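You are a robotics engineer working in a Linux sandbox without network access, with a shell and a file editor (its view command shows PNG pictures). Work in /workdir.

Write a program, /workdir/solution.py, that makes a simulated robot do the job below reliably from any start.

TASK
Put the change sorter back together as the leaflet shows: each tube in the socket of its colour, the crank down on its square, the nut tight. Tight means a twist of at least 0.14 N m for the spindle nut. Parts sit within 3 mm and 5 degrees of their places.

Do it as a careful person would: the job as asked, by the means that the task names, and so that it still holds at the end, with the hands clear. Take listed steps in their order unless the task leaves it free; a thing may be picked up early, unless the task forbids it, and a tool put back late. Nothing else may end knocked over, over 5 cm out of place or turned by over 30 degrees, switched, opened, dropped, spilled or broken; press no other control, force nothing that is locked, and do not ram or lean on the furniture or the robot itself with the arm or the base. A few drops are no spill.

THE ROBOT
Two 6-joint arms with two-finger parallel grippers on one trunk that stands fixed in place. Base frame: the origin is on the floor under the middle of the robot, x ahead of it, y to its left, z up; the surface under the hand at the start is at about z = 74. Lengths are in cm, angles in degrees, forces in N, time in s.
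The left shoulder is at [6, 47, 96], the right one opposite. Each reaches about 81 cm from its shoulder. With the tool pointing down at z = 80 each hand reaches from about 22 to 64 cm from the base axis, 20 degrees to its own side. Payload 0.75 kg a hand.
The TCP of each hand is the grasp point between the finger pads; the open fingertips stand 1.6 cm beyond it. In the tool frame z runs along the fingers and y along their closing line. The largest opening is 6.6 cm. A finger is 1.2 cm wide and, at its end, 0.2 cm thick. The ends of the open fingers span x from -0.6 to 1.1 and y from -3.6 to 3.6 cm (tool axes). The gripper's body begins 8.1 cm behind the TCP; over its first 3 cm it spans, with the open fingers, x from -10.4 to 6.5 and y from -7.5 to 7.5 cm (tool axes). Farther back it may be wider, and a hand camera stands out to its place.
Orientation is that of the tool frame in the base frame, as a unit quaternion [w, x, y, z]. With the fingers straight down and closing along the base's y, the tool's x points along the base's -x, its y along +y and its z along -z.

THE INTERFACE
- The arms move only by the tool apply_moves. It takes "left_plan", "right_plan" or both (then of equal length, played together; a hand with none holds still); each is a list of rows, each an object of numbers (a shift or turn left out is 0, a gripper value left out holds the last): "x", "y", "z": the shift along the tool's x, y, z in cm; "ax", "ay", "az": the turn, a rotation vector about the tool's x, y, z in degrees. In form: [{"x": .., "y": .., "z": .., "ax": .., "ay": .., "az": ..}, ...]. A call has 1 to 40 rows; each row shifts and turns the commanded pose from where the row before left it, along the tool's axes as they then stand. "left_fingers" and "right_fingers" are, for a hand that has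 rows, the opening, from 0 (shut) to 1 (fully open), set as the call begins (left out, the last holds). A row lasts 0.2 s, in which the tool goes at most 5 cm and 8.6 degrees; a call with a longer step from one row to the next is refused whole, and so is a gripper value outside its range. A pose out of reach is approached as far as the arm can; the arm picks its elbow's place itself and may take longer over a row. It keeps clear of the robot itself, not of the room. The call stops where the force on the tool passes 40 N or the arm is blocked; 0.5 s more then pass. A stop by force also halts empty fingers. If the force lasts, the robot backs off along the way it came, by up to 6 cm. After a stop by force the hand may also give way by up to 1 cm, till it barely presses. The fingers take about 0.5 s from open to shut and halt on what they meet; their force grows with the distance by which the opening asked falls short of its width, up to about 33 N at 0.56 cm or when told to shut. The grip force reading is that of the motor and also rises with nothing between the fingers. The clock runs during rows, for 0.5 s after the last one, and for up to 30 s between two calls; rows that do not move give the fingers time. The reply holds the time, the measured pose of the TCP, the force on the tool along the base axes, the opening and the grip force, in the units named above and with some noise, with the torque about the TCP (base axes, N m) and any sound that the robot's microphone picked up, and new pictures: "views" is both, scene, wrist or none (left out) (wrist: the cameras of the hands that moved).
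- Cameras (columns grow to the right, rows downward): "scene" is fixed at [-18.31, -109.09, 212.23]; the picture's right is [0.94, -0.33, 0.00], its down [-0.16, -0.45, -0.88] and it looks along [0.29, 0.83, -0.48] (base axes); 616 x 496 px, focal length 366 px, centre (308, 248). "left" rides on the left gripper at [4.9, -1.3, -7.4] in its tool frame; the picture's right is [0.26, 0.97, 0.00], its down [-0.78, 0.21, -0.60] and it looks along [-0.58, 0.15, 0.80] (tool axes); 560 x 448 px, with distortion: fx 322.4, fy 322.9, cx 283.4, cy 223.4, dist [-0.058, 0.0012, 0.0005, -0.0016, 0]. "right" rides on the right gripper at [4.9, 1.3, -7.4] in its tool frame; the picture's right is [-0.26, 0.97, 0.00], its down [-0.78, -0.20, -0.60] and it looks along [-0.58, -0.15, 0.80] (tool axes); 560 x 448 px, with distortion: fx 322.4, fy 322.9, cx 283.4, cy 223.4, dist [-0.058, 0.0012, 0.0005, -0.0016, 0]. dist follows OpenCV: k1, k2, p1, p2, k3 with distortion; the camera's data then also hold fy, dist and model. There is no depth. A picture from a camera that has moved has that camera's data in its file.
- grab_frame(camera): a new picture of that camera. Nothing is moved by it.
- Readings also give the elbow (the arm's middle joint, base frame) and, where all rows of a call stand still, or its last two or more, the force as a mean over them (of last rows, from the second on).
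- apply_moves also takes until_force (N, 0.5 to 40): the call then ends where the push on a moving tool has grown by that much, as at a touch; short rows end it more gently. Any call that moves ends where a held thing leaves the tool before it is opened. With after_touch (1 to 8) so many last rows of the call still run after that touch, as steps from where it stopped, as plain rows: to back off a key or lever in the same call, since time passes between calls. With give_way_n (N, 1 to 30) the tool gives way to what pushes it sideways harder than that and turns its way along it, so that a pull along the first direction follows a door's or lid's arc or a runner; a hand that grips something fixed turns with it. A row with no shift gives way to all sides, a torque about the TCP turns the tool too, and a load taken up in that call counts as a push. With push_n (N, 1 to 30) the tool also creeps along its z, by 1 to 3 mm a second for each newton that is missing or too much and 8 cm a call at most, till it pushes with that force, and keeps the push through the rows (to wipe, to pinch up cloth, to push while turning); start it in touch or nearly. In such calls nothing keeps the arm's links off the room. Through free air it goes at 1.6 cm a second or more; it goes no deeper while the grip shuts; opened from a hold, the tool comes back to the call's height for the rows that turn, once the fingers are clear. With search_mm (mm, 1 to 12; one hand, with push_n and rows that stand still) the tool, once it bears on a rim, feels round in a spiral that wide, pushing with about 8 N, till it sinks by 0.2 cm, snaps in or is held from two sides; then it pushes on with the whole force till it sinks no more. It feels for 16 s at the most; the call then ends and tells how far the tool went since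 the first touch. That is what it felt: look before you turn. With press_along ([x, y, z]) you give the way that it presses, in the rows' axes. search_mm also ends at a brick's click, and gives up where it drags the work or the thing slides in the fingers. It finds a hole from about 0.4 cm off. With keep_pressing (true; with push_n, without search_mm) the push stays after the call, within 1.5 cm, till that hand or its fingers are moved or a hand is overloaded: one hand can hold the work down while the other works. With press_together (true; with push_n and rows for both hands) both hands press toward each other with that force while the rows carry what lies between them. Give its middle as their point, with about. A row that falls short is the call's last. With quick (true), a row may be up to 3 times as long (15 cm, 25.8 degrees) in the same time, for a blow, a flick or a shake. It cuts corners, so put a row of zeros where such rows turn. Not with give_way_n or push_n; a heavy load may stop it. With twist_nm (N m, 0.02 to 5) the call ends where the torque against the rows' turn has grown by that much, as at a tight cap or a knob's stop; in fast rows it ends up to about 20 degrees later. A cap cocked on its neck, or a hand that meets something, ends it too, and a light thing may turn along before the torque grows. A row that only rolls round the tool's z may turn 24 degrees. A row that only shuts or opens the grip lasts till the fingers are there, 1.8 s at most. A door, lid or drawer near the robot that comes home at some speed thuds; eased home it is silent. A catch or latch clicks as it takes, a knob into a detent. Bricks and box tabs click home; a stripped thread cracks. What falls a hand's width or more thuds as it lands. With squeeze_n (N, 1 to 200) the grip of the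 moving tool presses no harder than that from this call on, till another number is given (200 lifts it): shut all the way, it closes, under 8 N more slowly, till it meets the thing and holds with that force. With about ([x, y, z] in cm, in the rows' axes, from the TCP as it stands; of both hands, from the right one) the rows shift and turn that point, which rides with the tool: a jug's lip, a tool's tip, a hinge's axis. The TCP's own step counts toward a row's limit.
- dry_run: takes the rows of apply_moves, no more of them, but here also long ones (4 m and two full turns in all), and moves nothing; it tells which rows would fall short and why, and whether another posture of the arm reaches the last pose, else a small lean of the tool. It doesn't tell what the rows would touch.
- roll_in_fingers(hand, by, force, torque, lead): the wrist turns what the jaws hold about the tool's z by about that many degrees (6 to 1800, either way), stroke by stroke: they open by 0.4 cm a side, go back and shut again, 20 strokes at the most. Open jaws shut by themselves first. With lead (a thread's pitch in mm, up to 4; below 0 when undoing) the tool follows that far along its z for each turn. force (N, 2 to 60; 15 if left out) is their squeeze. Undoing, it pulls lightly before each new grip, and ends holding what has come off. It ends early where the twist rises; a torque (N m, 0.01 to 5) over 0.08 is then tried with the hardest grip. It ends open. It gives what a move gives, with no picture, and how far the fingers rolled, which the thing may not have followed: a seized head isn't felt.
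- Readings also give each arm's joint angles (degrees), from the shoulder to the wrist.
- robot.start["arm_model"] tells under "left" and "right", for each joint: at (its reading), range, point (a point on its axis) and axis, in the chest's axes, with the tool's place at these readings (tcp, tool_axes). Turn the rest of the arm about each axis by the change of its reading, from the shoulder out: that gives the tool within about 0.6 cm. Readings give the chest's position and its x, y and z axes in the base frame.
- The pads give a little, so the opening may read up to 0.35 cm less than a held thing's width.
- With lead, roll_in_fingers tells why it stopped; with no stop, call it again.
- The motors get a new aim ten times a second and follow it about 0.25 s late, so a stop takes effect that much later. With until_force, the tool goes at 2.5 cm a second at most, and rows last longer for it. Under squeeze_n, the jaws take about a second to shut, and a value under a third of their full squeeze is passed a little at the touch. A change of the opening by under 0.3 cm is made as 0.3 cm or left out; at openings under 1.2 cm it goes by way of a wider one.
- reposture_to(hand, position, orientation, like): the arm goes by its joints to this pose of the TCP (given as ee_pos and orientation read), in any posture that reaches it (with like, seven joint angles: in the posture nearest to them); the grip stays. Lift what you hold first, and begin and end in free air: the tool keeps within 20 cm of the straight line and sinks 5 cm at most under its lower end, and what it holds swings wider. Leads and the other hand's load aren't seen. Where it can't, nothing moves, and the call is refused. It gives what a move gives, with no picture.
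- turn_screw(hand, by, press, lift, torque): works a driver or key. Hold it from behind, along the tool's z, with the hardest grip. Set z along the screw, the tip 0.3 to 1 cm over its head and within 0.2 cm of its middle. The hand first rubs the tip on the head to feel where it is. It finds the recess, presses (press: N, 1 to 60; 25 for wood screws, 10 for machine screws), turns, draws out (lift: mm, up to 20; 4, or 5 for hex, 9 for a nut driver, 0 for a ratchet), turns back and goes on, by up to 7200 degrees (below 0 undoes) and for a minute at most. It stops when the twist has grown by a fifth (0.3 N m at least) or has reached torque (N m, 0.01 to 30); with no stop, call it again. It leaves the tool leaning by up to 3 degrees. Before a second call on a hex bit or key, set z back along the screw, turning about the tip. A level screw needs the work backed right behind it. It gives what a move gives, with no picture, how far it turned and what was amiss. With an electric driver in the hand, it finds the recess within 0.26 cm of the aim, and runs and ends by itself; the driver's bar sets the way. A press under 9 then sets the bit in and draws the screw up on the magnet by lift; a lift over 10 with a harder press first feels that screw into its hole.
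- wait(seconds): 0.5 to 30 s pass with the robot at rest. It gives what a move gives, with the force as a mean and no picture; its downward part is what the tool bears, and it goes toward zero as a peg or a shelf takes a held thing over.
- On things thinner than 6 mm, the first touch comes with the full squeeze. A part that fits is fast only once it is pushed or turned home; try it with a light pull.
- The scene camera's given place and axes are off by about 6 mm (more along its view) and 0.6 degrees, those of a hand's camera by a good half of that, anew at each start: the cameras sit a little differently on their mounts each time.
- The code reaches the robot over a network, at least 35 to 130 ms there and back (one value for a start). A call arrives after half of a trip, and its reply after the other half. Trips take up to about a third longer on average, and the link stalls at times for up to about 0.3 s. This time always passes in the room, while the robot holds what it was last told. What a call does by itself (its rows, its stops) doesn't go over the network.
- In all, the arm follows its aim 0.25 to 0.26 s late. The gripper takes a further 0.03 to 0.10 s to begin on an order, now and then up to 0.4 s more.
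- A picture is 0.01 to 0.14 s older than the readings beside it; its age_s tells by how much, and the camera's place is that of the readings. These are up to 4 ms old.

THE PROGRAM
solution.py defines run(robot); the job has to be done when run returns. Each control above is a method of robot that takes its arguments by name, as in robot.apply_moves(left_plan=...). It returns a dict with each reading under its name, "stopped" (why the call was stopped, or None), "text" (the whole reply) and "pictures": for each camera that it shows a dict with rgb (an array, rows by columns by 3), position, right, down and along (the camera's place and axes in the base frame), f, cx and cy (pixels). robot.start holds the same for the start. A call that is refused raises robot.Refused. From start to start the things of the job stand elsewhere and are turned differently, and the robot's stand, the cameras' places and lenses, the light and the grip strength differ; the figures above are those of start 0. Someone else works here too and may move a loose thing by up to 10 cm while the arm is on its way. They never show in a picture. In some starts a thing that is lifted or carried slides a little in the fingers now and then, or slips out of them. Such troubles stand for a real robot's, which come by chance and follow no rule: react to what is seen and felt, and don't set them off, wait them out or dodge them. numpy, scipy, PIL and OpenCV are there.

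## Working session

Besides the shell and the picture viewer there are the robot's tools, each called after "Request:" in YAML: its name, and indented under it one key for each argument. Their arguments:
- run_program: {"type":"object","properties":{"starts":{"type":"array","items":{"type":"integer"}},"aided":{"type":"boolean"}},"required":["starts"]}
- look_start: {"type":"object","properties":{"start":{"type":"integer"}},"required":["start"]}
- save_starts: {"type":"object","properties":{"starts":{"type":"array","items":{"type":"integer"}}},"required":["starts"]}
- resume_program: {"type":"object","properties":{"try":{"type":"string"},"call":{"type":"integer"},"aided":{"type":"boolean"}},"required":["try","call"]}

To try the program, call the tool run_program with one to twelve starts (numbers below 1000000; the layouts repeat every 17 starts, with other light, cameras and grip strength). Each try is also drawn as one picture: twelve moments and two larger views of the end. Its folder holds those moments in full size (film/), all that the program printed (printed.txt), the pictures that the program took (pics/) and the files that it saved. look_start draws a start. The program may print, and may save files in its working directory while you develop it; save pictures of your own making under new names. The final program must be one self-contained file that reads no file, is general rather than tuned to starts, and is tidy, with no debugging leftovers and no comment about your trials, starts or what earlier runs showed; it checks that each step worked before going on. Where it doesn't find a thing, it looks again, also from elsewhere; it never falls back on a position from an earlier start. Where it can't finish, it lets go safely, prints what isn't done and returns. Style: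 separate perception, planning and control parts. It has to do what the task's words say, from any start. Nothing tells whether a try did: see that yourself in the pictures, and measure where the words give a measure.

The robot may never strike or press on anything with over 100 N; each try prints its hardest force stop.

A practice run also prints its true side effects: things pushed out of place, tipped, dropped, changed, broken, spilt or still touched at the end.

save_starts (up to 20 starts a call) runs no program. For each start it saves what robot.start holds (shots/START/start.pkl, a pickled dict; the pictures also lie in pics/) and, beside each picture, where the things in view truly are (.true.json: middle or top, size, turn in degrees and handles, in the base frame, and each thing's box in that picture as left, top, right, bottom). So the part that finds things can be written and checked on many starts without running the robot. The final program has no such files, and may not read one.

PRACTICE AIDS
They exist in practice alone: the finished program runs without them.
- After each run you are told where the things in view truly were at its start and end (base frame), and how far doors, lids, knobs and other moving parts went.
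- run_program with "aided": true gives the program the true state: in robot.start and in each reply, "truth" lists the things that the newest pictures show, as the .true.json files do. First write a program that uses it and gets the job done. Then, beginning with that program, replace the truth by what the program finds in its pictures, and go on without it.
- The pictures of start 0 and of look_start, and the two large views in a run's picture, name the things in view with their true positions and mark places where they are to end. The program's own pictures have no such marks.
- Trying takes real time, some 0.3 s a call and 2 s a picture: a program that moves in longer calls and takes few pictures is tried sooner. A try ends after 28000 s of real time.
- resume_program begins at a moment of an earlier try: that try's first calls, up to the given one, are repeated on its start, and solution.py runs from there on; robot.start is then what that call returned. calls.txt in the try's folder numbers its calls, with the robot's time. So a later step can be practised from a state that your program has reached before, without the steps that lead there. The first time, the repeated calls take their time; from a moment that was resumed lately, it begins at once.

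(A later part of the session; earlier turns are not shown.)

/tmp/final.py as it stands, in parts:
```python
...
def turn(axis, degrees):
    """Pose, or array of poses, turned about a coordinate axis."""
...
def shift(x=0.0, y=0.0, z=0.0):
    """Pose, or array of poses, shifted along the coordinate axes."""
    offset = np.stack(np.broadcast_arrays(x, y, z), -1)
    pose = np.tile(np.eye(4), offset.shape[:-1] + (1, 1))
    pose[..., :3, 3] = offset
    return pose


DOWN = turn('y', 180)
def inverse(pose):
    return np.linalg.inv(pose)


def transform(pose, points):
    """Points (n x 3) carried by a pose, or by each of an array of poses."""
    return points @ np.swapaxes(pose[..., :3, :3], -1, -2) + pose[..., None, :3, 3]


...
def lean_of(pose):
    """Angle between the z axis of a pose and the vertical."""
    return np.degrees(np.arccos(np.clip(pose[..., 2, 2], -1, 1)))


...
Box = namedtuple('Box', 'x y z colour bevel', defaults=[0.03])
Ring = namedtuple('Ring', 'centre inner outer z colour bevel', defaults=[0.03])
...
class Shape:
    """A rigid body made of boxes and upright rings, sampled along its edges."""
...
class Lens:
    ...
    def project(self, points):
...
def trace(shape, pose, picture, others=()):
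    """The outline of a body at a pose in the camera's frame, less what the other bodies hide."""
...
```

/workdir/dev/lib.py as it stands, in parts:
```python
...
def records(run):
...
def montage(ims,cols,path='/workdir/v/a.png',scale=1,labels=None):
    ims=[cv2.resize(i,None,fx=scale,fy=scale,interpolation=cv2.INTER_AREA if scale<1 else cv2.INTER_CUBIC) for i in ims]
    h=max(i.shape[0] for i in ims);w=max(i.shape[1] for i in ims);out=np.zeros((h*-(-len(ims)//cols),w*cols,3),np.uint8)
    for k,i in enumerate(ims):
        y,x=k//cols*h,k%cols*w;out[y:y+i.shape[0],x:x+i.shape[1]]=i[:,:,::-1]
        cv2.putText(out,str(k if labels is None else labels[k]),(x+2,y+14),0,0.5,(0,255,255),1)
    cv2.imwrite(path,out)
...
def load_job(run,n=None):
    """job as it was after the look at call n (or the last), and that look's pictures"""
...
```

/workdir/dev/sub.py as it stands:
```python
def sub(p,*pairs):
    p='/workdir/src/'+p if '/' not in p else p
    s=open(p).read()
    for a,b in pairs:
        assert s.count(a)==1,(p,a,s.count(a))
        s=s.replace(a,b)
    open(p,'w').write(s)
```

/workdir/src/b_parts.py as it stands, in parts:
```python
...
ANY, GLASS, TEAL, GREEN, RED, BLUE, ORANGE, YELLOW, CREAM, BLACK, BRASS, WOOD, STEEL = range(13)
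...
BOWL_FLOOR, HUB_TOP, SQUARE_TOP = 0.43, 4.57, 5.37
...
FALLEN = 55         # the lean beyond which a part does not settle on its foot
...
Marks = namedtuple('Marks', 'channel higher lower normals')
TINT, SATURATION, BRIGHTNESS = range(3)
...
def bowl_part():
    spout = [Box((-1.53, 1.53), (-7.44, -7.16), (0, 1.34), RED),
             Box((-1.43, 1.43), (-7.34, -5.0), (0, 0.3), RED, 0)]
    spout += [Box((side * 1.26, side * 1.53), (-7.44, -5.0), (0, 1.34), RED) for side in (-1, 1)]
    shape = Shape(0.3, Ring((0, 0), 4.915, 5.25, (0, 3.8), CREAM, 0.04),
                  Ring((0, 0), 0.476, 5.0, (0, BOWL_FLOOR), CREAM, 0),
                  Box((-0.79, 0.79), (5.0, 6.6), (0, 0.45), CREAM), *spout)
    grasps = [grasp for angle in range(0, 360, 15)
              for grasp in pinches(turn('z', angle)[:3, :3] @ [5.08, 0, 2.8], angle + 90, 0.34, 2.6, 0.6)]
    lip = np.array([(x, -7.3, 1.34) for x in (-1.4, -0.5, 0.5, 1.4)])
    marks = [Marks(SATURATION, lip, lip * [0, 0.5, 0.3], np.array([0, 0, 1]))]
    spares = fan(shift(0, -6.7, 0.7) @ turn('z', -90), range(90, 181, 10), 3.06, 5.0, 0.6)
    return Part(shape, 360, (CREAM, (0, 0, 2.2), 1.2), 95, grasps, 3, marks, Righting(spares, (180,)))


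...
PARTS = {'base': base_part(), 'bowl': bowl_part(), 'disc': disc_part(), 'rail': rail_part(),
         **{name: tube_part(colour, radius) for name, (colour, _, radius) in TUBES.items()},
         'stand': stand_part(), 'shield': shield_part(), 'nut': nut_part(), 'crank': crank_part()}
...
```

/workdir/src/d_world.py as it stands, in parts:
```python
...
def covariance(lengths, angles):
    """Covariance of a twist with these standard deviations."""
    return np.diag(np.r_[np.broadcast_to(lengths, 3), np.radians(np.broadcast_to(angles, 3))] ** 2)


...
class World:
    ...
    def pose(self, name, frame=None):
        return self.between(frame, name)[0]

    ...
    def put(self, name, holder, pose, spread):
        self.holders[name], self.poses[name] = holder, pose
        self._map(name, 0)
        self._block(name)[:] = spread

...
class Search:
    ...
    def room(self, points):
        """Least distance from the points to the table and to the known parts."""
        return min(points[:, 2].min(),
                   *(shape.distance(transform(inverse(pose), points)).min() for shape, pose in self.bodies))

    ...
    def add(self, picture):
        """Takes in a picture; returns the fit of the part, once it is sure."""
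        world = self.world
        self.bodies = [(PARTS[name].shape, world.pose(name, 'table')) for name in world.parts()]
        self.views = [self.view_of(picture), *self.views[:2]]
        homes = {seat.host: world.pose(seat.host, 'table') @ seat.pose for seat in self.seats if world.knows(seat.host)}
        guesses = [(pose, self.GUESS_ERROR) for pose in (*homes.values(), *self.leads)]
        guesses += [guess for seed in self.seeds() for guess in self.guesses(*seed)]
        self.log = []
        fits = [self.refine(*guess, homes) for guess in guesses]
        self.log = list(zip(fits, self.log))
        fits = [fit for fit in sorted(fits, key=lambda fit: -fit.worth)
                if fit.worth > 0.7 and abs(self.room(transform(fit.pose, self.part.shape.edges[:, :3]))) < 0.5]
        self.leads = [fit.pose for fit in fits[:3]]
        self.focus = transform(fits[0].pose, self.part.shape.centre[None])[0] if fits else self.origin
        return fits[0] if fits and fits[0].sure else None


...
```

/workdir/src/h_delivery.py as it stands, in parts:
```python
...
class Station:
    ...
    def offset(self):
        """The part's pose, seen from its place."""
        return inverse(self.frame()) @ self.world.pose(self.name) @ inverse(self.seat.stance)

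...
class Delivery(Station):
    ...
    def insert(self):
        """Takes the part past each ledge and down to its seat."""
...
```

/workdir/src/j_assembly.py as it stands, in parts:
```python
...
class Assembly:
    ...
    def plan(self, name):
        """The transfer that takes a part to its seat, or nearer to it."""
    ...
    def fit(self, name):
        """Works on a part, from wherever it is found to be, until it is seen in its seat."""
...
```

```bash
cd /workdir; cat src/d_perception.py
```

```text
# =============================================================================
# Perception: pictures, and outlines fitted to them
# =============================================================================

# Spans of hue (degrees), saturation and brightness, against the table as grey of brightness 1.
COLOUR_SPANS = {TEAL: ((120, 185), (0.08, 0.5), (0.12, 1.2)),
                GREEN: ((100, 145), (0.13, 1.0), (0.12, 1.4)),
                RED: ((-12, 12), (0.25, 1.0), (0.15, 2.2)),
                BLUE: ((206, 258), (0.2, 1.0), (0.1, 1.6)),
                ORANGE: ((14, 28), (0.38, 1.0), (0.18, 2.2)),
                YELLOW: ((43, 58), (0.28, 1.0), (0.45, 2.4)),
                CREAM: ((32, 60), (0.09, 0.32), (0.45, 1.9)),
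                BLACK: ((-60, 300), (0.0, 0.3), (0.0, 0.58)),
                BRASS: ((34, 60), (0.34, 1.0), (0.3, 2.4)),
                WOOD: ((26, 35), (0.27, 0.62), (0.5, 1.8))}

# The visible points of an outline: in the body's axes, and in the picture with their normals.
Trace = namedtuple('Trace', 'points pixels normals weights colours shown')
# pose: the body in the camera's frame; information and gradient: what the picture tells about
# a twist of it; shown: the share of the outline in view; edges, colours: the shares that match.
Sighting = namedtuple('Sighting', 'pose information gradient shown edges colours')


class Lens:
    """Projection of a hand camera."""

    def __init__(self, data):
        self.focal = np.array([data['f'], data.get('fy', data['f'])])
        self.centre = np.array([data['cx'], data['cy']])
        self.distortion = np.array(data.get('dist', np.zeros(5)), float)
        self.size = np.array(data['rgb'].shape[1::-1])

    def project(self, points):
        x, y = np.moveaxis(points[..., :2] / np.maximum(points[..., 2:], 0.3), -1, 0)
        k1, k2, p1, p2, k3 = self.distortion
        r = np.minimum(x * x + y * y, 2.5)
        gain = 1 + r * (k1 + r * (k2 + r * k3))
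        bent = np.stack([x * gain + 2 * p1 * x * y + p2 * (r + 2 * x * x),
                         y * gain + 2 * p2 * x * y + p1 * (r + 2 * y * y)], -1)
        return bent * self.focal + self.centre

    def rays(self, pixels):
        if not len(pixels):
            return np.zeros((0, 3))
        matrix = np.r_[np.c_[np.diag(self.focal), self.centre], [[0, 0, 1]]]
        flat = cv2.undistortPoints(np.reshape(pixels, (-1, 1, 2)).astype(float), matrix, self.distortion)
        return np.c_[flat[:, 0], np.ones(len(flat))]

    def sees(self, points, cover, border=4):
        """Which of the points, in the camera's axes, are in the picture and before its cover."""
        pixels = self.project(points)
        inside = (points[..., 2] > 2) & ((pixels > border) & (pixels < self.size - 1 - border)).all(-1)
        columns, rows = np.moveaxis(np.where(inside[..., None], pixels, 0).astype(int), -1, 0)
        return inside & (points[..., 2] < cover[rows, columns])

    def cover(self, hands, margin, balls=()):
        """Depth of the robot at each pixel, from its hands (pose, opening) and balls (centre, radius)."""
        patches = []
        for tool, opening in hands:
            for finger in transform(tool, finger_corners(opening, np.linspace(1.62, -7.3, 15))):
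                patches += list(np.concatenate([finger[1:], finger[:-1]], 1))
        circle = turn('z', np.arange(0, 360, 30))[:, :2, 0]
        for centre, radius in balls:
            across = unit(np.cross(centre, [0, 1, 0]))
            patches.append(centre + radius * circle @ [across, np.cross(unit(centre), across)])
        patches = [points for points in patches if unit(points)[:, 2].max() > 0.55]
        depth = np.full(self.size[::-1], np.inf, np.float32)
        for points in sorted(patches, key=lambda points: -points[:, 2].mean()):
            cv2.fillConvexPoly(depth, cv2.convexHull(self.project(points).astype(np.int32)),
                               points[:, 2].mean())
        return cv2.erode(depth, np.ones((2 * margin + 1,) * 2, np.uint8))


def sample(image, pixels):
    return cv2.remap(image, pixels.astype(np.float32), None, cv2.INTER_LINEAR,
                     borderMode=cv2.BORDER_REPLICATE)


def slopes(image):
    return [cv2.Sobel(image, cv2.CV_32F, *order, scale=1 / 8) for order in ((1, 0), (0, 1))]


def edge_worth(slope, level):
    """How surely, from 0 to 1, a slope of colour at this brightness is an edge."""
    contrast = (slope / (0.02 + 0.05 * level)) ** 2
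    return contrast / (contrast + 2)


class Picture:
    """A hand camera's picture, scaled to the table's colour."""

    def __init__(self, hand, lens, rgb, white, cover):
        self.hand, self.lens, self.cover = hand, lens, cover
        self.image = cv2.GaussianBlur(rgb / white, (0, 0), 0.6).astype(np.float32)
        across, down = slopes(self.image)
        xx, xy, yy = (cv2.transform(a * b, np.ones((1, 3))) for a, b in
                      ((across, across), (across, down), (down, down)))
        worth = edge_worth(np.sqrt(xx + yy), cv2.cvtColor(self.image, cv2.COLOR_RGB2GRAY)) / (xx + yy + 1e-9)
        # Twice an edge's direction, as a vector, so that crossing edges cancel out.
        self.edge_field = cv2.GaussianBlur(cv2.merge([(xx - yy) * worth, 2 * xy * worth]), (0, 0), 1.5)
        self.hsv = cv2.cvtColor(cv2.GaussianBlur(self.image, (0, 0), 0.7), cv2.COLOR_RGB2HSV)
        self.hsv[..., 0] = (self.hsv[..., 0] + 60) % 360 - 60
        self._masks, self._borders = {}, {}

    def mask(self, colour):
        if colour not in self._masks:
            low, high = np.array(COLOUR_SPANS[colour], float).T
            self._masks[colour] = (cv2.inRange(self.hsv, low, high) > 0).astype(np.float32)
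        return self._masks[colour]

    def border_field(self, colour):
        """Vectors that point out of the patches of a colour, about 1 long at their borders."""
        if colour not in self._borders:
            self._borders[colour] = -6.0 * cv2.merge(slopes(cv2.GaussianBlur(self.mask(colour), (0, 0), 2.5)))
        return self._borders[colour]

    def blobs(self, colour, within=1):
        """Middles and areas of the patches of a colour, largest first."""
        mask = (self.mask(colour) * np.isinf(self.cover) * within).astype(np.uint8)
        mask = cv2.morphologyEx(mask, cv2.MORPH_CLOSE, np.ones((3, 3), np.uint8))
        _, _, stats, middles = cv2.connectedComponentsWithStats(mask)
        order = [i for i in 1 + np.argsort(-stats[1:, 4]) if stats[i, 4] >= 25]
        return middles[order], stats[order, 4]


def trace(shape, pose, picture, others=()):
    """The outline of a body at a pose in the camera's frame, less what the other bodies hide."""
    lens, eye = picture.lens, inverse(pose)[:3, 3]
    outline = shape.outline(eye)
    seen = np.flatnonzero(~shape.hides(outline.probes, eye))
    whole = len(seen)
    seen = seen[lens.sees(transform(pose, outline.points[seen]), picture.cover)]
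    for other, other_pose in others:
        local = transform(inverse(other_pose) @ pose, np.vstack([outline.probes[seen], eye]))
        seen = seen[~other.hides(local[:-1], local[-1])]
    points, tangents, outward, rim, colours, _ = (column[seen] for column in outline)
    placed = transform(pose, points)
    pixels = lens.project(placed)
    along, out = (100 * (lens.project(transform(pose, points + 0.01 * way)) - pixels)
                  for way in (tangents, outward))
    normals = unit(along) @ [[0, 1], [-1, 0]]
    normals *= np.where((out * normals).sum(1, keepdims=True) < 0, -1, 1)
    kept = np.linalg.norm(along, axis=1) * placed[:, 2] > 0.25 * lens.focal[0]
    weights = np.where(rim, 1.0, 0.4) * np.where(colours == GLASS, 0.3, 1.0)
    columns = points, pixels, normals, weights, np.where(rim, colours, ANY)
    return Trace(*(column[kept] for column in columns), len(seen) / max(whole, 1))


def pixel_slopes(lens, pose, points):
    """How the pixels of a body's points move with a twist of its pose (n x 2 x 6)."""
    placed = transform(pose, points)
    pixels = lens.project(placed)
    shifts = np.stack([1e3 * (lens.project(placed + 1e-3 * axis) - pixels) for axis in pose[:3, :3].T], -1)
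    return np.concatenate([shifts, np.cross(points[:, None], shifts)], -1)


def seek_outline(shape, pose, spread, picture, others, random):
    """The pose, within its covariance, whose outline lies best on the picture; and its score."""
    found = trace(shape, pose, picture, others)
    if len(found.points) < 8:
        return pose, -np.inf
    points, pixels, normals, weights, colours = (column[::len(found.points) // 110 + 1] for column in found[:5])
    motion = pixel_slopes(picture.lens, pose, points)
    doubled = np.c_[normals[:, 0] ** 2 - normals[:, 1] ** 2, 2 * normals.prod(1)]
    root = np.linalg.cholesky(spread)
    best, width = np.zeros(6), 1.3 * np.eye(6)
    for count in (900, 300, 200, 200):
        draws = np.vstack([best, best + random.standard_normal((count, 6)) @ width.T])
        moved = pixels + (draws @ (motion @ root).reshape(-1, 6).T).reshape(len(draws), -1, 2)
        match = np.einsum('kni,ni->kn', sample(picture.edge_field, moved), doubled)
        for colour in set(colours) & set(COLOUR_SPANS):
            chosen = colours == colour
            match[:, chosen] += np.einsum('kni,ni->kn', sample(picture.border_field(colour), moved[:, chosen]),
                                          normals[chosen])
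        scores = match @ weights / weights.sum() - 0.004 * (draws ** 2).sum(1)
        order = np.argsort(-scores)
        best, leaders = draws[order[0]], draws[order[:24]]
        width = np.linalg.cholesky(0.6 * np.cov(leaders.T) + 0.05 * width @ width.T)
    return pose @ twist_pose(root @ best), scores.max() * found.shown ** 0.5


def edge_candidates(picture, found, reach):
    """Offsets and worths of the edges that cross each point's normal."""
    steps = np.arange(-reach - 1, reach + 1.01, 0.5)
    lines = found.pixels[:, None] + steps[:, None] * found.normals[:, None]
    sideways = (found.normals @ [[0, 1], [-1, 0]])[:, None]
    profile = sum(sample(picture.image, lines + aside * sideways) for aside in (-1.2, 0, 1.2)) / 3
    slope = np.linalg.norm(profile[:, 2:] - profile[:, :-2], axis=2)
    before, here, after = slope[:, :-2], slope[:, 1:-1], slope[:, 2:]
    fine = np.clip(0.25 * (before - after) / np.minimum(before - 2 * here + after, -1e-9), -0.3, 0.3)
    peaks = (here >= before) & (here > after)
    return steps[2:-2] + fine, peaks * edge_worth(here, profile[:, 2:-2].mean(2))


def fit_outline(shape, pose, expected, spread, picture, others, reaches=(6, 3)):
    """Draws a pose onto the picture's edges, held to the expected one by its covariance."""
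    prior = np.linalg.inv(spread)
    for reach in reaches:
        found = trace(shape, pose, picture, others)
        if len(found.points) < 8:
            return None
        offsets, worths = edge_candidates(picture, found, reach)
        motion = np.einsum('ni,nij->nj', found.normals, pixel_slopes(picture.lens, pose, found.points))
        strain, step = pose_twist(inverse(expected) @ pose), np.zeros(6)
        rows = np.arange(len(motion))
        for scale in np.repeat(np.maximum(reach * np.array([0.5, 0.35, 0.25, 0.2]), 0.6), 2):
            misses = offsets - (motion @ step)[:, None]
            chosen = (worths / (1 + (misses / scale) ** 2)).argmax(1)
            miss, worth = misses[rows, chosen], found.weights * worths[rows, chosen]
            weighted = motion.T * worth / (1 + (miss / scale) ** 2) ** 2 / max(1, scale ** 2)
            information = weighted @ motion
            step += np.linalg.solve(information + prior, weighted @ miss - prior @ (strain + step))
        pose = pose @ twist_pose(step)
    inside = found.pixels + ((motion @ step - 2.0)[:, None] * found.normals)
    matches = [sample(picture.mask(colour), inside[None, found.colours == colour])[0]
               for colour in set(found.colours) & set(COLOUR_SPANS)]
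    return Sighting(pose, information, prior @ (strain + step), found.shown,
                    (worth / (1 + miss ** 2)).sum() / found.weights.sum(),
                    np.concatenate(matches).mean() if matches else 0.6)


class Fingers:
    """The edges by which a hand's own camera sees its fingers."""

    # Two ends, measured from the pad, the span between them that is used, and the way out.
    EDGES = [((0.735, 0.146, 1.626), (1.769, 2.475, -3.5), (0.03, 0.65, 16), (1, 1, 0)),
             ((0.735, 0, 1.626), (-0.259, 0, 1.597), (0.2, 0.8, 6), (0, -1, 0.2)),
             ((-0.259, 0, 1.597), (-2.448, 0.609, -4.5), (0.04, 0.8, 16), (0, -1, 0))]

    def __init__(self, opening):
        self.rows = []
        for (first, last, span, outward), side in product(self.EDGES, ([1, 1, 1], [1, -1, 1])):
            way = np.subtract(last, first)
            self.rows += [np.array([np.add(first, [0, opening / 2, 0]) + share * way, unit(way), outward]) * side
                          for share in np.linspace(*span)]

    def outline(self, eye):
        points, tangents, outward = np.swapaxes(self.rows, 0, 1)
        return Outline(points, tangents, outward, np.ones(len(points), bool), np.full(len(points), BLACK), points)

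    def hides(self, points, eye):
        return np.zeros(len(points), bool)
```

```bash
cd /workdir; cat > /tmp/b1.py <<'E'
import sys;sys.path.insert(0,'/workdir/dev')
from lib import *
import lib
run='050_start108'
R=records(run);lib.records=lambda r:R;records=lib.records
ns=[x[2]['n'] for x in R if x[0]=='note' and x[1]=='look' and x[2]['n']>=341]
T0=shift(57.9,-29.3,3.8)@turn('z',152)@turn('x',180)
ims=[];keep=[]
for n in ns:
    j,pics=load_job(run,n);w=j.world
    for p in pics:
        cam=w.pose(p.hand+' camera','table');T=inverse(cam)@T0
        t=trace(PARTS['bowl'].shape,T,p)
        print(n,p.hand,t.shown,np.linalg.norm(T[:3,3]))
        if t.shown>.6:
            keep.append((n,p,cam))
            c=p.lens.project(T[None,:3,3])[0].astype(int);x,y=np.clip(c-[110,90],0,[560-220,448-180])
            ims.append(np.clip(p.image[y:y+180,x:x+220]*135,0,255).astype(np.uint8))
pickle.dump(keep,open('/tmp/bowl108.pkl','wb'))
montage(ims[:9],3,scale=2.5,labels=[k[0] for k in keep])
E
timeout 500 python3 /tmp/b1.py
```

```text
341 right 0.6210720887245841 48.070869745548755
343 right 0.4830508474576271 27.266746090331747
345 right 0.4148148148148148 44.75458211266415
348 right 0.46723044397463004 28.558350136533335
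350 right 0.6888888888888889 44.57328824296073
352 right 0.29012345679012347 26.99792397153733
355 left 0.0 75.76444611683863
357 left 0.22058823529411764 74.35964414665544
359 left 0.0 81.023421011526
362 right 0.2784090909090909 29.575550794087295
364 right 0.4712430426716141 41.452059979959394
366 right 0.40842105263157896 30.11910566638681
369 right 0.42777777777777776 43.192326356518926
371 right 0.0824524312896406 29.844286599041343
373 right 0.737037037037037 43.64963629614701
376 right 1.0 43.98189978512528
378 right 1.0 44.44778411469766
380 right 0.7917448405253283 50.769970157044725
383 right 0.23203285420944558 29.752303665919758
385 right 1.0 30.829760260928687
387 right 1.0 29.097571871187853
390 right 1.0 30.00731006266976
392 right 1.0 28.585647608732184
394 right 0.850091407678245 27.55627647028054
397 left 0.0 73.47451031669989
399 left 0.0 79.49681330037633
401 left 0.0 63.997037395938186
404 right 0.5042372881355932 29.384279482521553
406 right 1.0 47.70115540350234
408 right 0.0 30.416274161521457
411 right 0.9276437847866419 45.59944424691904
413 right 0.8041825095057035 33.010448186781176
415 right 0.15682656826568267 39.33330013954
418 left 0.0 76.78576844090135
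420 left 0.0 66.31902044641272
422 left 0.0 61.70066841293232
```

View /workdir/v/a.png

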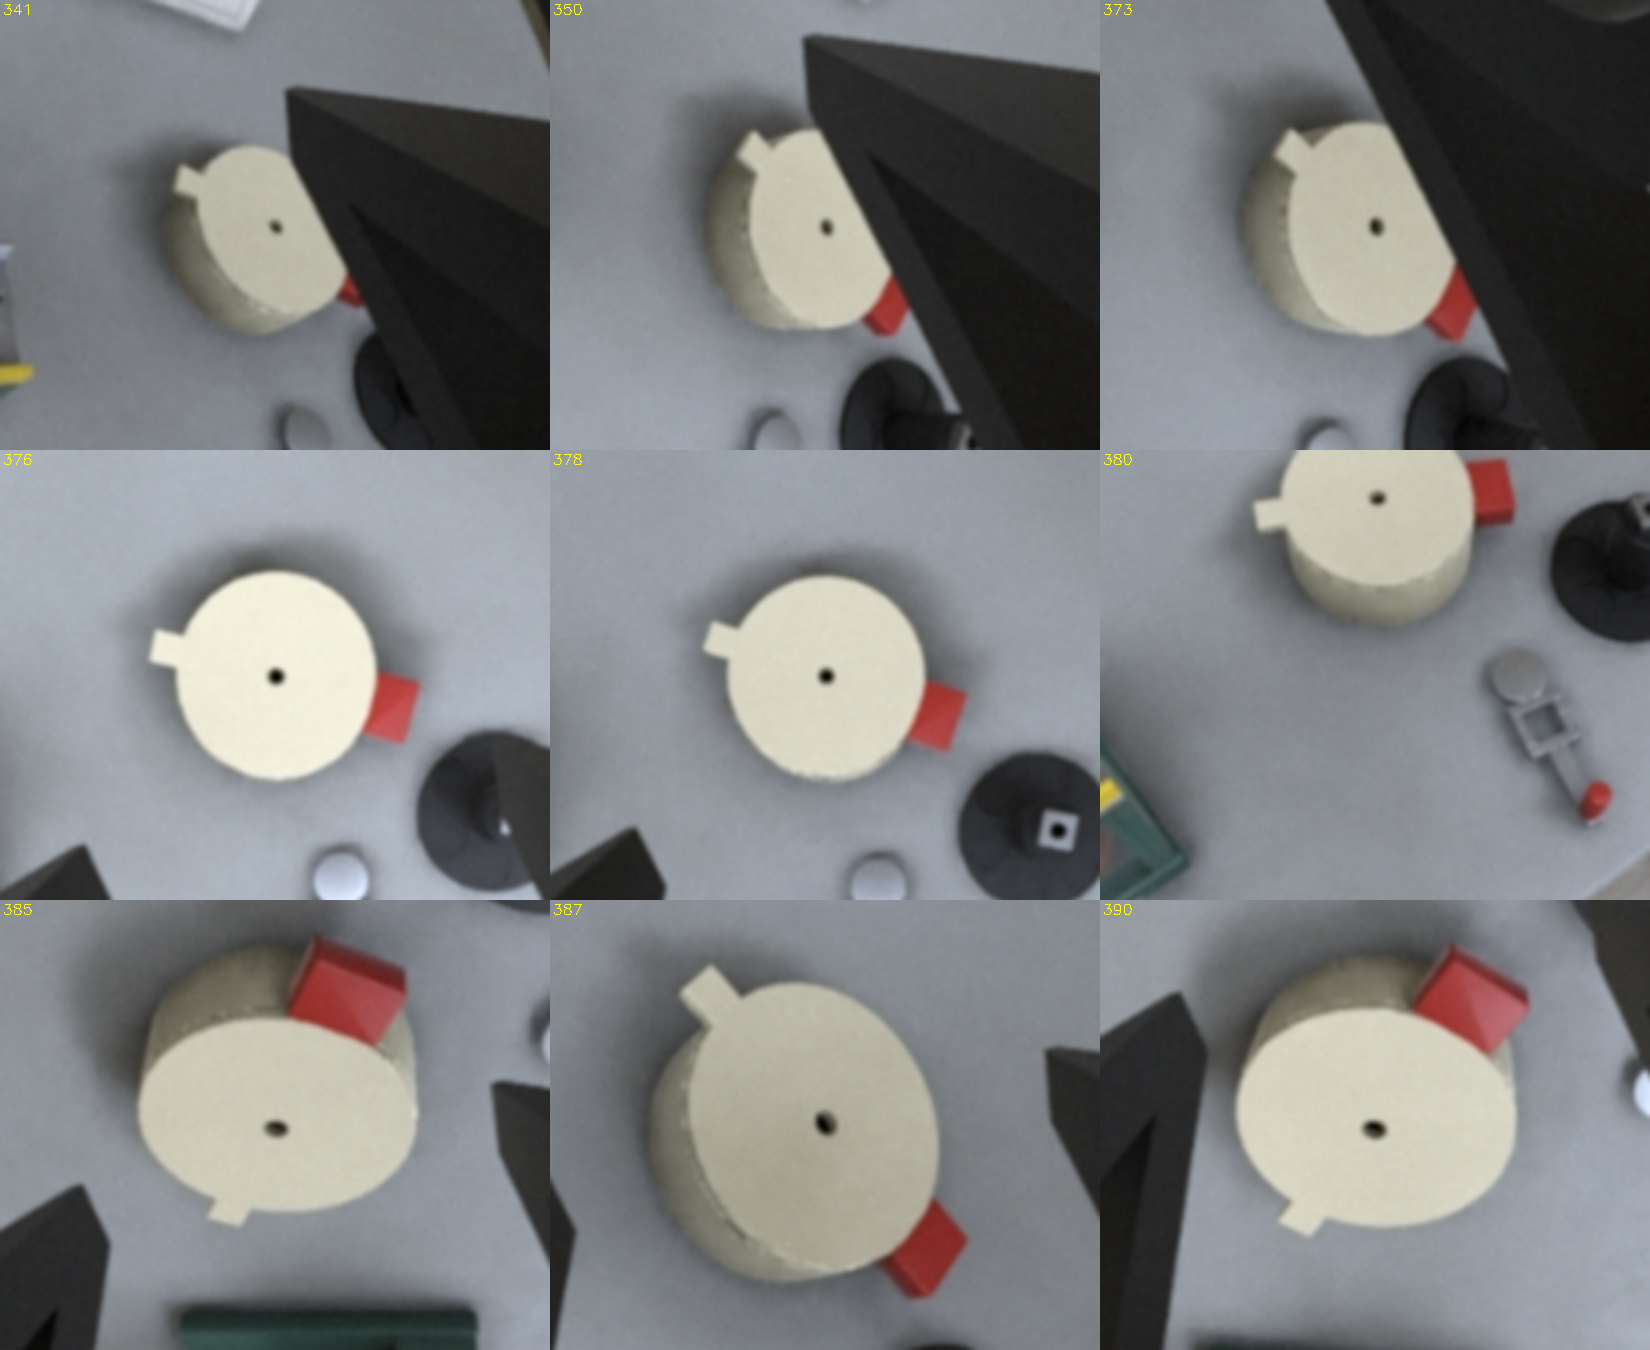

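```bash
cd /workdir; cp -r src src_old10; cat > /tmp/p.py <<'E'
import sys;sys.path.insert(0,'/workdir/dev')
from sub import sub
sub('b_parts.py',
("""    spout = [Box((-1.53, 1.53), (-7.44, -7.16), (0, 1.34), RED),
             Box((-1.43, 1.43), (-7.34, -5.0), (0, 0.3), RED, 0)]
    spout += [Box((side * 1.26, side * 1.53), (-7.44, -5.0), (0, 1.34), RED) for side in (-1, 1)]
    shape = Shape(0.3, Ring((0, 0), 4.915, 5.25, (0, 3.8), CREAM, 0.04),
                  Ring((0, 0), 0.476, 5.0, (0, BOWL_FLOOR), CREAM, 0),
""","""    spout = [Box((-1.53, 1.53), (-7.44, -7.16), (0.06, 1.34), RED),
             Box((-1.48, 1.48), (-7.39, -5.0), (0, 0.3), RED, 0)]
    spout += [Box((side * 1.26, side * 1.53), (-7.44, -5.0), (0.06, 1.34), RED) for side in (-1, 1)]
    shape = Shape(0.3, Ring((0, 0), 4.915, 5.25, (0.06, 3.8), CREAM, 0.04),
                  Ring((0, 0), 0.476, 5.21, (0, BOWL_FLOOR), CREAM, 0),
"""),
("""    marks = [Marks(SATURATION, lip, lip * [0, 0.5, 0.3], np.array([0, 0, 1]))]
""","""    marks = [Marks(SATURATION, lip, lip * [0, 0.5, 0.3], np.array([0, 0, 1])),
             Marks(SATURATION, lip * [0.8, 0.9, 0], lip * [0.8, 0.6, 0], np.array([0, 0, -1]))]
"""))
E
python3 /tmp/p.py; timeout 550 python3 dev/t_search.py 050_start108 bowl 337 6
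```

```text
341 right 0.0s  []
     [58.75 -0.26 11.78] z [-0.  0.  1.] yaw -90 room -0.00 0.03 marks 0.00 ['0.75/0.06/0.00']
343 right 17.5s  [array([ 57.8, -28.7,   1.5]), array([ 50.6, -13. ,  19.2]), array([ 56.3, -26.4,  22.7])]
     [ 57.94 -29.37   3.72] z [-0.01 -0.01 -1.  ] yaw 153 room -0.15 0.43 marks 0.00 ['0.66/0.63/0.54', '0.49/0.79/0.25']
     [ 51.94 -13.49  15.04] z [-0.55  0.16  0.82] yaw 66 room 1.17 0.42 marks 0.39 ['0.89/0.10/0.01', '0.93/0.15/0.01']
     [ 48.6  -12.95  17.46] z [-0.45 -0.32  0.84] yaw 55 room 6.27 0.37 marks 0.30 ['0.61/0.23/0.20', '0.64/0.23/0.00']
345 right 15.8s  [array([ 58.2, -29. ,  -1. ]), array([ 51.3, -12.7,  19.3]), array([ 57.1, -26. ,  22.7])]
     [ 54.38 -21.55  25.73] z [ 0.   -0.4   0.92] yaw 10 room 18.23 1.06 marks 0.00 ['0.62/0.61/0.88', '0.09/0.38/0.60', '0.30/0.74/0.89']
     [ 57.28 -23.79  24.74] z [ 0.   -0.4   0.92] yaw 27 room 18.38 1.03 marks 0.00 ['0.79/0.57/0.81', '0.09/0.21/0.60', '0.53/0.79/0.78']
     [ 57.41 -32.41  25.1 ] z [-0.    0.4  -0.92] yaw 172 room 16.07 1.02 marks 0.00 ['0.59/0.59/0.92', '0.06/0.09/0.11', '0.27/0.86/1.00']
348 right 10.0s  [array([ 58.4, -28.8,  -0.9]), array([ 51.2, -12.8,  19.1])]
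     [ 50.08 -10.16  19.26] z [ 0.21 -0.69  0.69] yaw 16 room 5.73 0.62 marks 0.58 ['0.59/0.15/0.00', '0.64/0.17/0.17', '0.67/0.18/0.01']
     [53.22 -9.43 17.71] z [-0.73 -0.53  0.43] yaw -38 room 2.51 0.62 marks 0.60 ['0.65/0.17/0.01', '0.66/0.03/0.06', '0.89/0.17/0.01']
     [ 52.12 -10.61  20.4 ] z [-0.59 -0.81  0.05] yaw -35 room 3.34 0.61 marks 0.60 ['0.55/0.24/0.02', '0.68/0.13/0.03', '0.73/0.17/0.02']
350 right 12.5s  [array([ 57.9, -28.9,   1.2]), array([ 51.2, -12.8,  19.1])]
     [ 57.93 -29.3    3.82] z [ 0.01  0.   -1.  ] yaw 154 room -0.04 0.98 marks 0.15 ['0.43/0.52/0.68', '0.47/0.82/0.32', '0.71/0.62/0.67']
     [ 58.52 -29.31  -0.19] z [-0.18 -0.    0.98] yaw -28 room -1.12 0.39 marks -0.16 ['0.61/0.28/0.72', '0.52/0.64/0.41', '0.78/0.26/0.53']
     [ 51.58 -15.9   17.9 ] z [ 0.49 -0.05  0.87] yaw -99 room 6.00 0.38 marks 0.25 ['0.17/0.18/0.63', '0.79/0.11/0.01', '0.54/0.21/0.16']
352 right 18.0s FOUND [array([ 59. , -28.6,   0.7]), array([ 53. , -12.6,  18.6]), array([ 63.5, -27.1,  23.2])]
     [ 57.92 -29.3    3.85] z [-0.01  0.01 -1.  ] yaw 154 room -0.02 1.11 marks 0.15 ['0.47/0.82/0.31', '0.71/0.62/0.67', '0.30/0.76/0.77']
     [ 53.34 -10.    20.37] z [-0.36 -0.92  0.17] yaw -15 room 4.18 0.56 marks 0.53 ['0.65/0.17/0.00', '0.74/0.15/0.19', '0.57/0.27/0.01']
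     [ 62.46 -24.72  20.54] z [-0.03  0.43  0.9 ] yaw -143 room 12.61 0.52 marks 0.47 ['0.63/0.11/0.00', '0.39/0.20/0.03', '0.77/0.14/0.08']
```

```bash
cd /workdir; timeout 550 python3 dev/t_search.py 050_start111 bowl 296 9
```

```text
300 right 0.1s  []
     [50.19  2.83 11.77] z [0. 0. 1.] yaw -46 room -0.00 0.05 marks 0.02 ['0.83/0.27/0.00']
302 right 19.6s FOUND [array([ 60.5, -16.8,   5.3]), array([ 50.6, -12.2,  18.6]), array([ 60.4, -20.4,  11.7])]
     [ 63.59 -17.79   3.63] z [-0. -0. -1.] yaw 168 room -0.18 1.56 marks 0.30 ['0.18/0.93/1.00', '1.00/0.75/0.97']
     [ 63.6  -17.81  -0.27] z [-0.04  0.03  1.  ] yaw 3 room -0.51 1.17 marks 0.30 ['0.19/0.70/1.00', '1.00/0.46/0.91']
     [ 63.65 -17.04  -1.8 ] z [-0.29  0.12  0.95] yaw -4 room -3.40 0.74 marks 0.00 ['0.19/0.65/1.00', '1.00/0.36/0.87']
304 right 17.8s FOUND [array([ 63.6, -17.5,   1.8]), array([ 63.4, -23.3,   8.2]), array([70.6,  5.6, 19.4])]
     [ 63.43 -17.78   3.66] z [-0. -0. -1.] yaw 168 room -0.16 2.55 marks 0.60 ['0.18/0.93/1.00', '1.00/0.75/0.97', '1.00/0.74/0.93']
     [ 63.6  -17.81  -0.26] z [-0.03  0.03  1.  ] yaw 3 room -0.51 1.08 marks 0.00 ['0.19/0.70/1.00', '1.00/0.45/0.91', '1.00/0.37/0.59']
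     [ 62.67 -18.19   3.35] z [ 0.44 -0.88  0.19] yaw 31 room -3.98 0.88 marks 0.30 ['0.27/0.41/0.80', '1.00/0.29/0.78', '1.00/0.25/0.51']
307 right 23.4s FOUND [array([ 63.7, -17.6,   1.6]), array([ 63.6, -24.3,   9.7]), array([ 55.3, -17.8,  17.2])]
     [ 63.62 -17.9    3.59] z [-0.01 -0.   -1.  ] yaw 168 room -0.25 3.08 marks 0.90 ['1.00/0.76/0.97', '1.00/0.74/0.93', '0.97/0.81/0.97']
     [ 62.67 -17.66   3.35] z [ 0.48 -0.17 -0.86] yaw 176 room -2.59 1.88 marks 0.90 ['1.00/0.46/0.88', '1.00/0.19/0.80', '0.93/0.51/0.90']
     [ 63.64 -17.95  -0.29] z [-0.04  0.04  1.  ] yaw 2 room -0.58 1.21 marks 0.15 ['1.00/0.46/0.91', '1.00/0.37/0.58', '0.93/0.45/0.90']
309 right 20.5s FOUND [array([ 63.7, -17.4,   2.1]), array([ 62.8, -24.2,  10.3]), array([ 63.5, -26.9,  15.3])]
     [ 63.54 -17.72   3.68] z [-0. -0. -1.] yaw 169 room -0.15 3.04 marks 0.90 ['1.00/0.74/0.93', '0.97/0.81/0.97', '1.00/0.74/0.94']
     [ 63.09 -15.72   0.12] z [ 0.22 -0.85  0.48] yaw 6 room -6.44 1.33 marks 0.60 ['1.00/0.27/0.66', '0.90/0.34/0.98', '1.00/0.35/0.62']
     [ 62.89 -16.13   0.41] z [ 0.43 -0.83  0.36] yaw 21 room -6.58 1.22 marks 0.60 ['1.00/0.29/0.65', '0.96/0.23/0.93', '1.00/0.31/0.68']
311 right 15.3s FOUND [array([ 63.8, -17.5,   1.6]), array([ 57.6, -13.2,  20.5])]
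     [ 63.59 -17.8    3.69] z [-0.01 -0.   -1.  ] yaw 169 room -0.15 3.13 marks 0.90 ['0.97/0.82/0.97', '1.00/0.73/0.94', '1.00/0.81/0.97']
     [ 62.78 -17.33   3.7 ] z [ 0.31 -0.13 -0.94] yaw 174 room -1.66 2.07 marks 0.90 ['0.93/0.52/0.88', '1.00/0.27/0.76', '1.00/0.59/0.92']
     [ 62.58 -17.52   3.48] z [ 0.52 -0.05 -0.85] yaw 175 room -2.51 1.99 marks 0.90 ['0.93/0.53/0.85', '1.00/0.23/0.75', '1.00/0.53/0.93']
314 right 7.3s FOUND [array([ 65.4, -12.8,  -1.4]), array([ 59. , -13.9,  10.9])]
     [ 63.59 -17.76   3.7 ] z [-0. -0. -1.] yaw 169 room -0.12 2.41 marks 0.60 ['1.00/0.73/0.94', '1.00/0.81/0.97', '0.05/0.90/1.00']
     [ 63.23 -12.62   4.7 ] z [ 0.11 -0.99 -0.02] yaw 6 room -2.82 0.79 marks -0.08 ['1.00/0.37/0.88', '1.00/0.27/0.70', '0.07/0.81/1.00']
     [ 57.14 -10.17  11.35] z [-0.55 -0.26  0.79] yaw -141 room 0.16 0.65 marks 0.60 ['0.78/0.22/0.02', '0.99/0.16/0.14', '0.40/0.10/0.00']
316 right 16.6s FOUND [array([ 60.8, -15.1,   9.9]), array([ 66.4, -12.5,  -0.8])]
     [ 63.56 -17.78   3.69] z [-0.01  0.   -1.  ] yaw 169 room -0.17 2.00 marks 0.30 ['1.00/0.82/0.97', '0.04/0.91/1.00', '0.30/0.84/1.00']
     [ 62.74 -17.     3.52] z [ 0.34 -0.47 -0.81] yaw 176 room -2.63 1.15 marks 0.30 ['1.00/0.60/0.89', '0.06/0.32/0.37', '0.25/0.49/0.92']
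     [ 62.88 -17.55   3.79] z [ 0.27 -0.16 -0.95] yaw 173 room -1.47 1.13 marks 0.30 ['1.00/0.61/0.93', '0.09/0.10/0.04', '0.24/0.48/0.91']
318 right 8.8s  [array([ 64. , -14.1,   4.8])]
     [ 63.57 -17.79   3.64] z [-0.01  0.   -1.  ] yaw 168 room -0.20 1.52 marks 0.00 ['0.05/0.91/1.00', '0.29/0.85/1.00', '0.31/0.84/1.00']
     [ 62.72 -17.41   3.57] z [ 0.52 -0.2  -0.83] yaw 160 room -2.50 1.28 marks 0.00 ['0.04/0.92/1.00', '0.25/0.75/1.00', '0.30/0.68/1.00']
     [ 62.94 -17.41   4.8 ] z [ 0.14 -0.3  -0.94] yaw 164 room -0.53 1.03 marks 0.00 ['0.05/0.87/1.00', '0.24/0.55/0.95', '0.25/0.58/0.96']
```

```bash
cd /workdir
cat > /tmp/p.py <<'E'
import sys;sys.path.insert(0,'/workdir/dev')
from sub import sub
sub('d_world.py',
("""                if fit.worth > 0.7 and abs(self.room(transform(fit.pose, self.part.shape.edges[:, :3]))) < 0.5]
        self.leads = [fit.pose for fit in fits[:3]]
        self.focus = transform(fits[0].pose, self.part.shape.centre[None])[0] if fits else self.origin
        return fits[0] if fits and fits[0].sure else None
""","""                if fit.worth > 0.4 and abs(self.room(transform(fit.pose, self.part.shape.edges[:, :3]))) < 0.5]
        self.leads, self.focus = [fit.pose for fit in fits[:3]], self.origin
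        if fits and fits[0].worth > self.random.uniform(0.2, 0.8):
            self.focus = transform(fits[0].pose, self.part.shape.centre[None])[0]
        return fits[0] if fits and fits[0].sure else None
"""))
E
python3 /tmp/p.py
cat > /tmp/b2.py <<'E'
import sys;sys.path.insert(0,'/workdir/dev')
from lib import *
for run,n,T in (('050_start108',352,shift(57.92,-29.3,3.8)@turn('z',154)@turn('x',180)),('050_start111',304,shift(63.6,-17.8,3.8)@turn('z',168.5)@turn('x',180))):
    j,pics=load_job(run,n);w=j.world
    w.put('bowl','table',T,covariance(.2,2));j.bench.vision.searches={}
    for k in range(3):
        t=time.time();tr=j.plan('bowl');print(run,tr.cost,tr.hand,time.time()-t)
        if not tr.hand: break
        tool=w.pose('bowl')@tr.offset@tr.grasp.pose
        print(' pick z',tool[:3,2],tool[:3,3],'seat',tr.seat.host,tr.seat.pose[:3,3],lean_of(tr.seat.stance))
        if tr.seat.host!='table': break
        w.put('bowl','table',tr.seat.pose@(tr.seat.stance if lean_of(tr.seat.stance)>FALLEN else np.eye(4)),covariance(.2,2))
E
timeout 550 python3 /tmp/b2.py
```

```text
050_start108 8.099176288290815 right 0.23349857330322266
 pick z [ 0.22  0.45 -0.87] [ 54.81 -35.68  77.59] seat table [ 54.32 -22.     0.  ] 50.0
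050_start108 4.999764231912929 right 0.33167314529418945
 pick z [ 0.68 -0.18 -0.71] [ 52.68 -26.82  77.34] seat base [ 0.    1.73 11.75] 0.0Traceback (most recent call last):
  File "/tmp/b2.py", line 7, in <module>
    t=time.time();tr=j.plan('bowl');print(run,tr.cost,tr.hand,time.time()-t)
                     ~~~~~~^^^^^^^^
  File "/workdir/src/j_assembly.py", line 58, in plan
    detour = plan_righting(linkages, any_way, pose, obstacles, bench.random)
  File "/workdir/src/e_planning.py", line 254, in plan_righting
    footings = table_seats(part, part.righting.tilts, obstacles, random, 8)
  File "/workdir/src/e_planning.py", line 231, in table_seats
    spots = np.concatenate(equivalents(free_spots(part, obstacles, random)[:count, None], 30))
ValueError: need at least one array to concatenate
```

```bash
cd /workdir; cat dev/sm.sh; cat dev/mkcp.py; cat dev/rec.py; grep -n "shield\|DROP\|trouble" runs/050_start110/log.txt | cut -c1-200 | head -60
```

```text
#!/bin/sh
# usage: sm.sh runprefix : notable lines of each log
for d in /workdir/runs/$1*; do echo "== $d $(tail -1 $d/log.txt | cut -c1-100)"; grep -E "rouble|TROUBLE|lose|False|Error|table|twists|cut short" $d/log.txt | cut -c1-130; done
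"""dev: writes a checkpoint from the state after a look: mkcp.py run call [lost name]"""
from lib import *
run,n=sys.argv[1],int(sys.argv[2])
R=records(run);L=[x[2] for x in R if x[0]=='note' and x[1]=='look']
S=[l for l in L if l['n']>=n][0];print(S['n'])
pickle.dump(S['state'],open(glob.glob('/workdir/runs/%s*'%run)[0]+'/cp_%d.pkl'%S['n'],'wb'))
if sys.argv[3:]:
    j,_=load_job(run,n-1);print(j.world.pose(sys.argv[3]).round(3).tolist())

# ---- dev only: recorder, checkpoints
import pickle as _pk, time as _tm, os as _os, glob as _gl, traceback as _tb, copy as _cp
np.set_printoptions(precision=2,suppress=True,linewidth=200)
class Rec:
    def __init__(s,robot):
        s._r=robot;s.Refused=robot.Refused;s.start=robot.start;s.n=0;s.f=open('rec.pkl','wb');s.t0=_tm.time();s._put('start',{},robot.start)
    def _put(s,name,kw,r):
        r=dict(r);s.clock=r.get('clock',0);s.last=r
        if r.get('pictures'): r['pictures']={k:{**v,'rgb':cv2.imencode('.png',v['rgb'],[cv2.IMWRITE_PNG_COMPRESSION,1])[1]} for k,v in r['pictures'].items()}
        _pk.dump((name,kw,r,_tm.time()-s.t0),s.f);s.f.flush()
    def note(s,tag,x): _pk.dump(('note',tag,x,_tm.time()-s.t0),s.f);s.f.flush()
    def __getattr__(s,name):
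        def call(**kw):
            s.n+=1;r=getattr(s._r,name)(**kw);s._put(name,kw,r);return r
        return call
_G={}
def _fmt(x):
    if isinstance(x,np.ndarray) and x.shape==(6,): return '[%.2f %.2f %.2f | %.1f %.1f %.1f]'%(*x[:3],*np.degrees(x[3:]))
    return '%.2f'%x if isinstance(x,float) else str(x)
def note(*a):
    r=_G['robot'];open('log.txt','a').write('%3d %4.0f '%(r.n,r.clock)+' '.join(map(_fmt,a))+'\n')
def _plain(o,skip=()):
    return {k:v for k,v in o.__dict__.items() if k not in skip}
def _state():
    j=_G['job'];b=j.bench;w=b.world
    return dict(world=_plain(w,['linkages']),errors={h:w.linkages[h].errors for h in HANDS},vision=_plain(b.vision,['world','lenses','log','searches','first_looks']),
      lenses={h:_plain(b.vision.lenses[h]) for h in HANDS},arms={h:_plain(b.arms[h],['robot','on_reply','nominal','reply']) for h in HANDS},
      bench=_plain(b,['robot','world','vision','arms','pictures']),job=_plain(j,['bench','world']))
def _restore(robot,S):
    class R0: pass
    r0=R0();r0.start=dict(robot.start);r0.start['pictures']={h:dict(f=1,cx=1,cy=1,rgb=np.zeros((2,2,3))) for h in HANDS}
    b=Workbench(r0);j=Assembly(b);b.robot=robot;w=b.world;w.__dict__.update(S['world']);b.vision.__dict__.update(S['vision']);b.__dict__.update(S['bench']);j.__dict__.update(S['job'])
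    for h in HANDS: w.linkages[h].errors=S['errors'][h];b.vision.lenses[h].__dict__.update(S['lenses'][h]);b.arms[h].__dict__.update(S['arms'][h]);b.arms[h].robot=robot
    b.vision.rough=S['vision'].get('rough',False)
    if isinstance(b.vision.fitted,set): b.vision.fitted={n:w.pose(n,'base') for n in b.vision.fitted}
    return j
def checkpoint(tag):
    r=_G['robot'];_pk.dump(_state(),open('cp_%d.pkl'%r.n,'wb'));note('CHECKPOINT',tag)
_look0=Workbench.look
def _look(self,*hands):
    self.vision.log=[];r=_look0(self,*hands);rb=_G['robot'];w=self.world
    rb.note('look',dict(n=rb.n,state=_state(),log=[(h,n,tuple(s)) for h,n,s in self.vision.log]))
    open('looks.txt','a').write('%3d '%rb.n+' '.join('%s:%s %.2f/%.2f/%.2f%s'%(h[0],n[:4],s.shown,s.edges,s.colours,'' if is_good(s) else '!') for h,n,s in self.vision.log)+'\n')
    return r
Workbench.look=_look
def begin(robot,resume=None):
    robot=_G['robot']=Rec(robot)
    if resume:
        robot.n=resume[1];j=_restore(robot,_pk.load(open(_gl.glob('/workdir/runs/%s*'%resume[0])[0]+'/cp_%d.pkl'%resume[1],'rb')))
    else: j=Assembly(Workbench(robot))
    _G['job']=j;return j
1:  0    0 drops {'shield': 18, 'bowl': 11, 'disc': 5, 'crank': 14, 'nut': 14}
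44:104  237 pick shield left 23.29 lean 50 tip -30 base
45:113  255 grip shield 0.32 0.40 [-0.16 -0.00 0.03 | 0.0 -0.1 0.0]
46:115  258 station shield base left 7.61 0.00
47:120  271 DROP shield [50.03  4.64 91.53] 0.00
48:120  271 trouble made-up drop
49:121  272 lose shield
50:131  315 found shield table [47.23  4.96  0.62] z [-0.88  0.47  0.09] yaw -117.64 2.77
51:131  315 pick shield right 19.46 lean 30 tip -48 base
52:135  351 trouble the shield has been moved
53:139  373 trouble there was no grasp for it
54:141  375 pick shield right 19.47 lean 30 tip -48 base
55:152  401 grip shield 0.00 0.40 [-1.04 -0.00 0.66 | 0.0 -1.1 -0.0]
56:152  401 trouble the fingers missed the shield
57:154  402 pick shield right 19.46 lean 30 tip -48 base
58:156  411 trouble the shield has been moved
59:158  412 pick shield left 26.84 lean 35 tip 48 base
60:169  450 grip shield 0.34 0.40 [0.23 0.00 0.50 | -0.0 0.1 0.0]
61:173  458 pick shield right 0 lean 35 tip 0 base
62:180  471 grip shield 0.29 0.40 [0.03 0.00 -0.05 | 0.0 0.2 0.0]
63:183  475 station shield base right 4.42 0.00
64:188  489 CHECKPOINT hover shield
65:190  492 aimed shield [-0.04 -0.24 8.22 | -5.2 0.0 0.0]
66:192  496 landed shield 0 [-0.14 0.05 7.10 | -0.5 0.4 -0.0] -0.67 True
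67:194  499 lower shield [0.01 0.02 4.67 | -0.3 -0.3 0.1]
68:196  502 lower shield [-0.04 0.04 2.31 | 0.0 -0.1 -0.0]
69:197  505 home shield [-0.07 0.08 0.84 | -0.1 0.1 0.1]
70:200  509 released shield True [-0.02 -0.60 0.07 | -4.7 1.7 -0.5] True
71:200  509 CHECKPOINT done shield
84:234  570 DROP bowl [ 60.16 -30.9   81.46] 0.00
85:234  570 trouble made-up drop
103:283  691 DROP disc [ 37.77 -36.1   78.15] 0.00
104:283  691 trouble made-up drop
122:332  801 DROP crank [ 36.26 -16.25  82.81] 0.00
123:332  801 trouble made-up drop
139:380  926 DROP nut [ 39.95 -24.94  80.94] 0.00
140:380  926 trouble made-up drop
```

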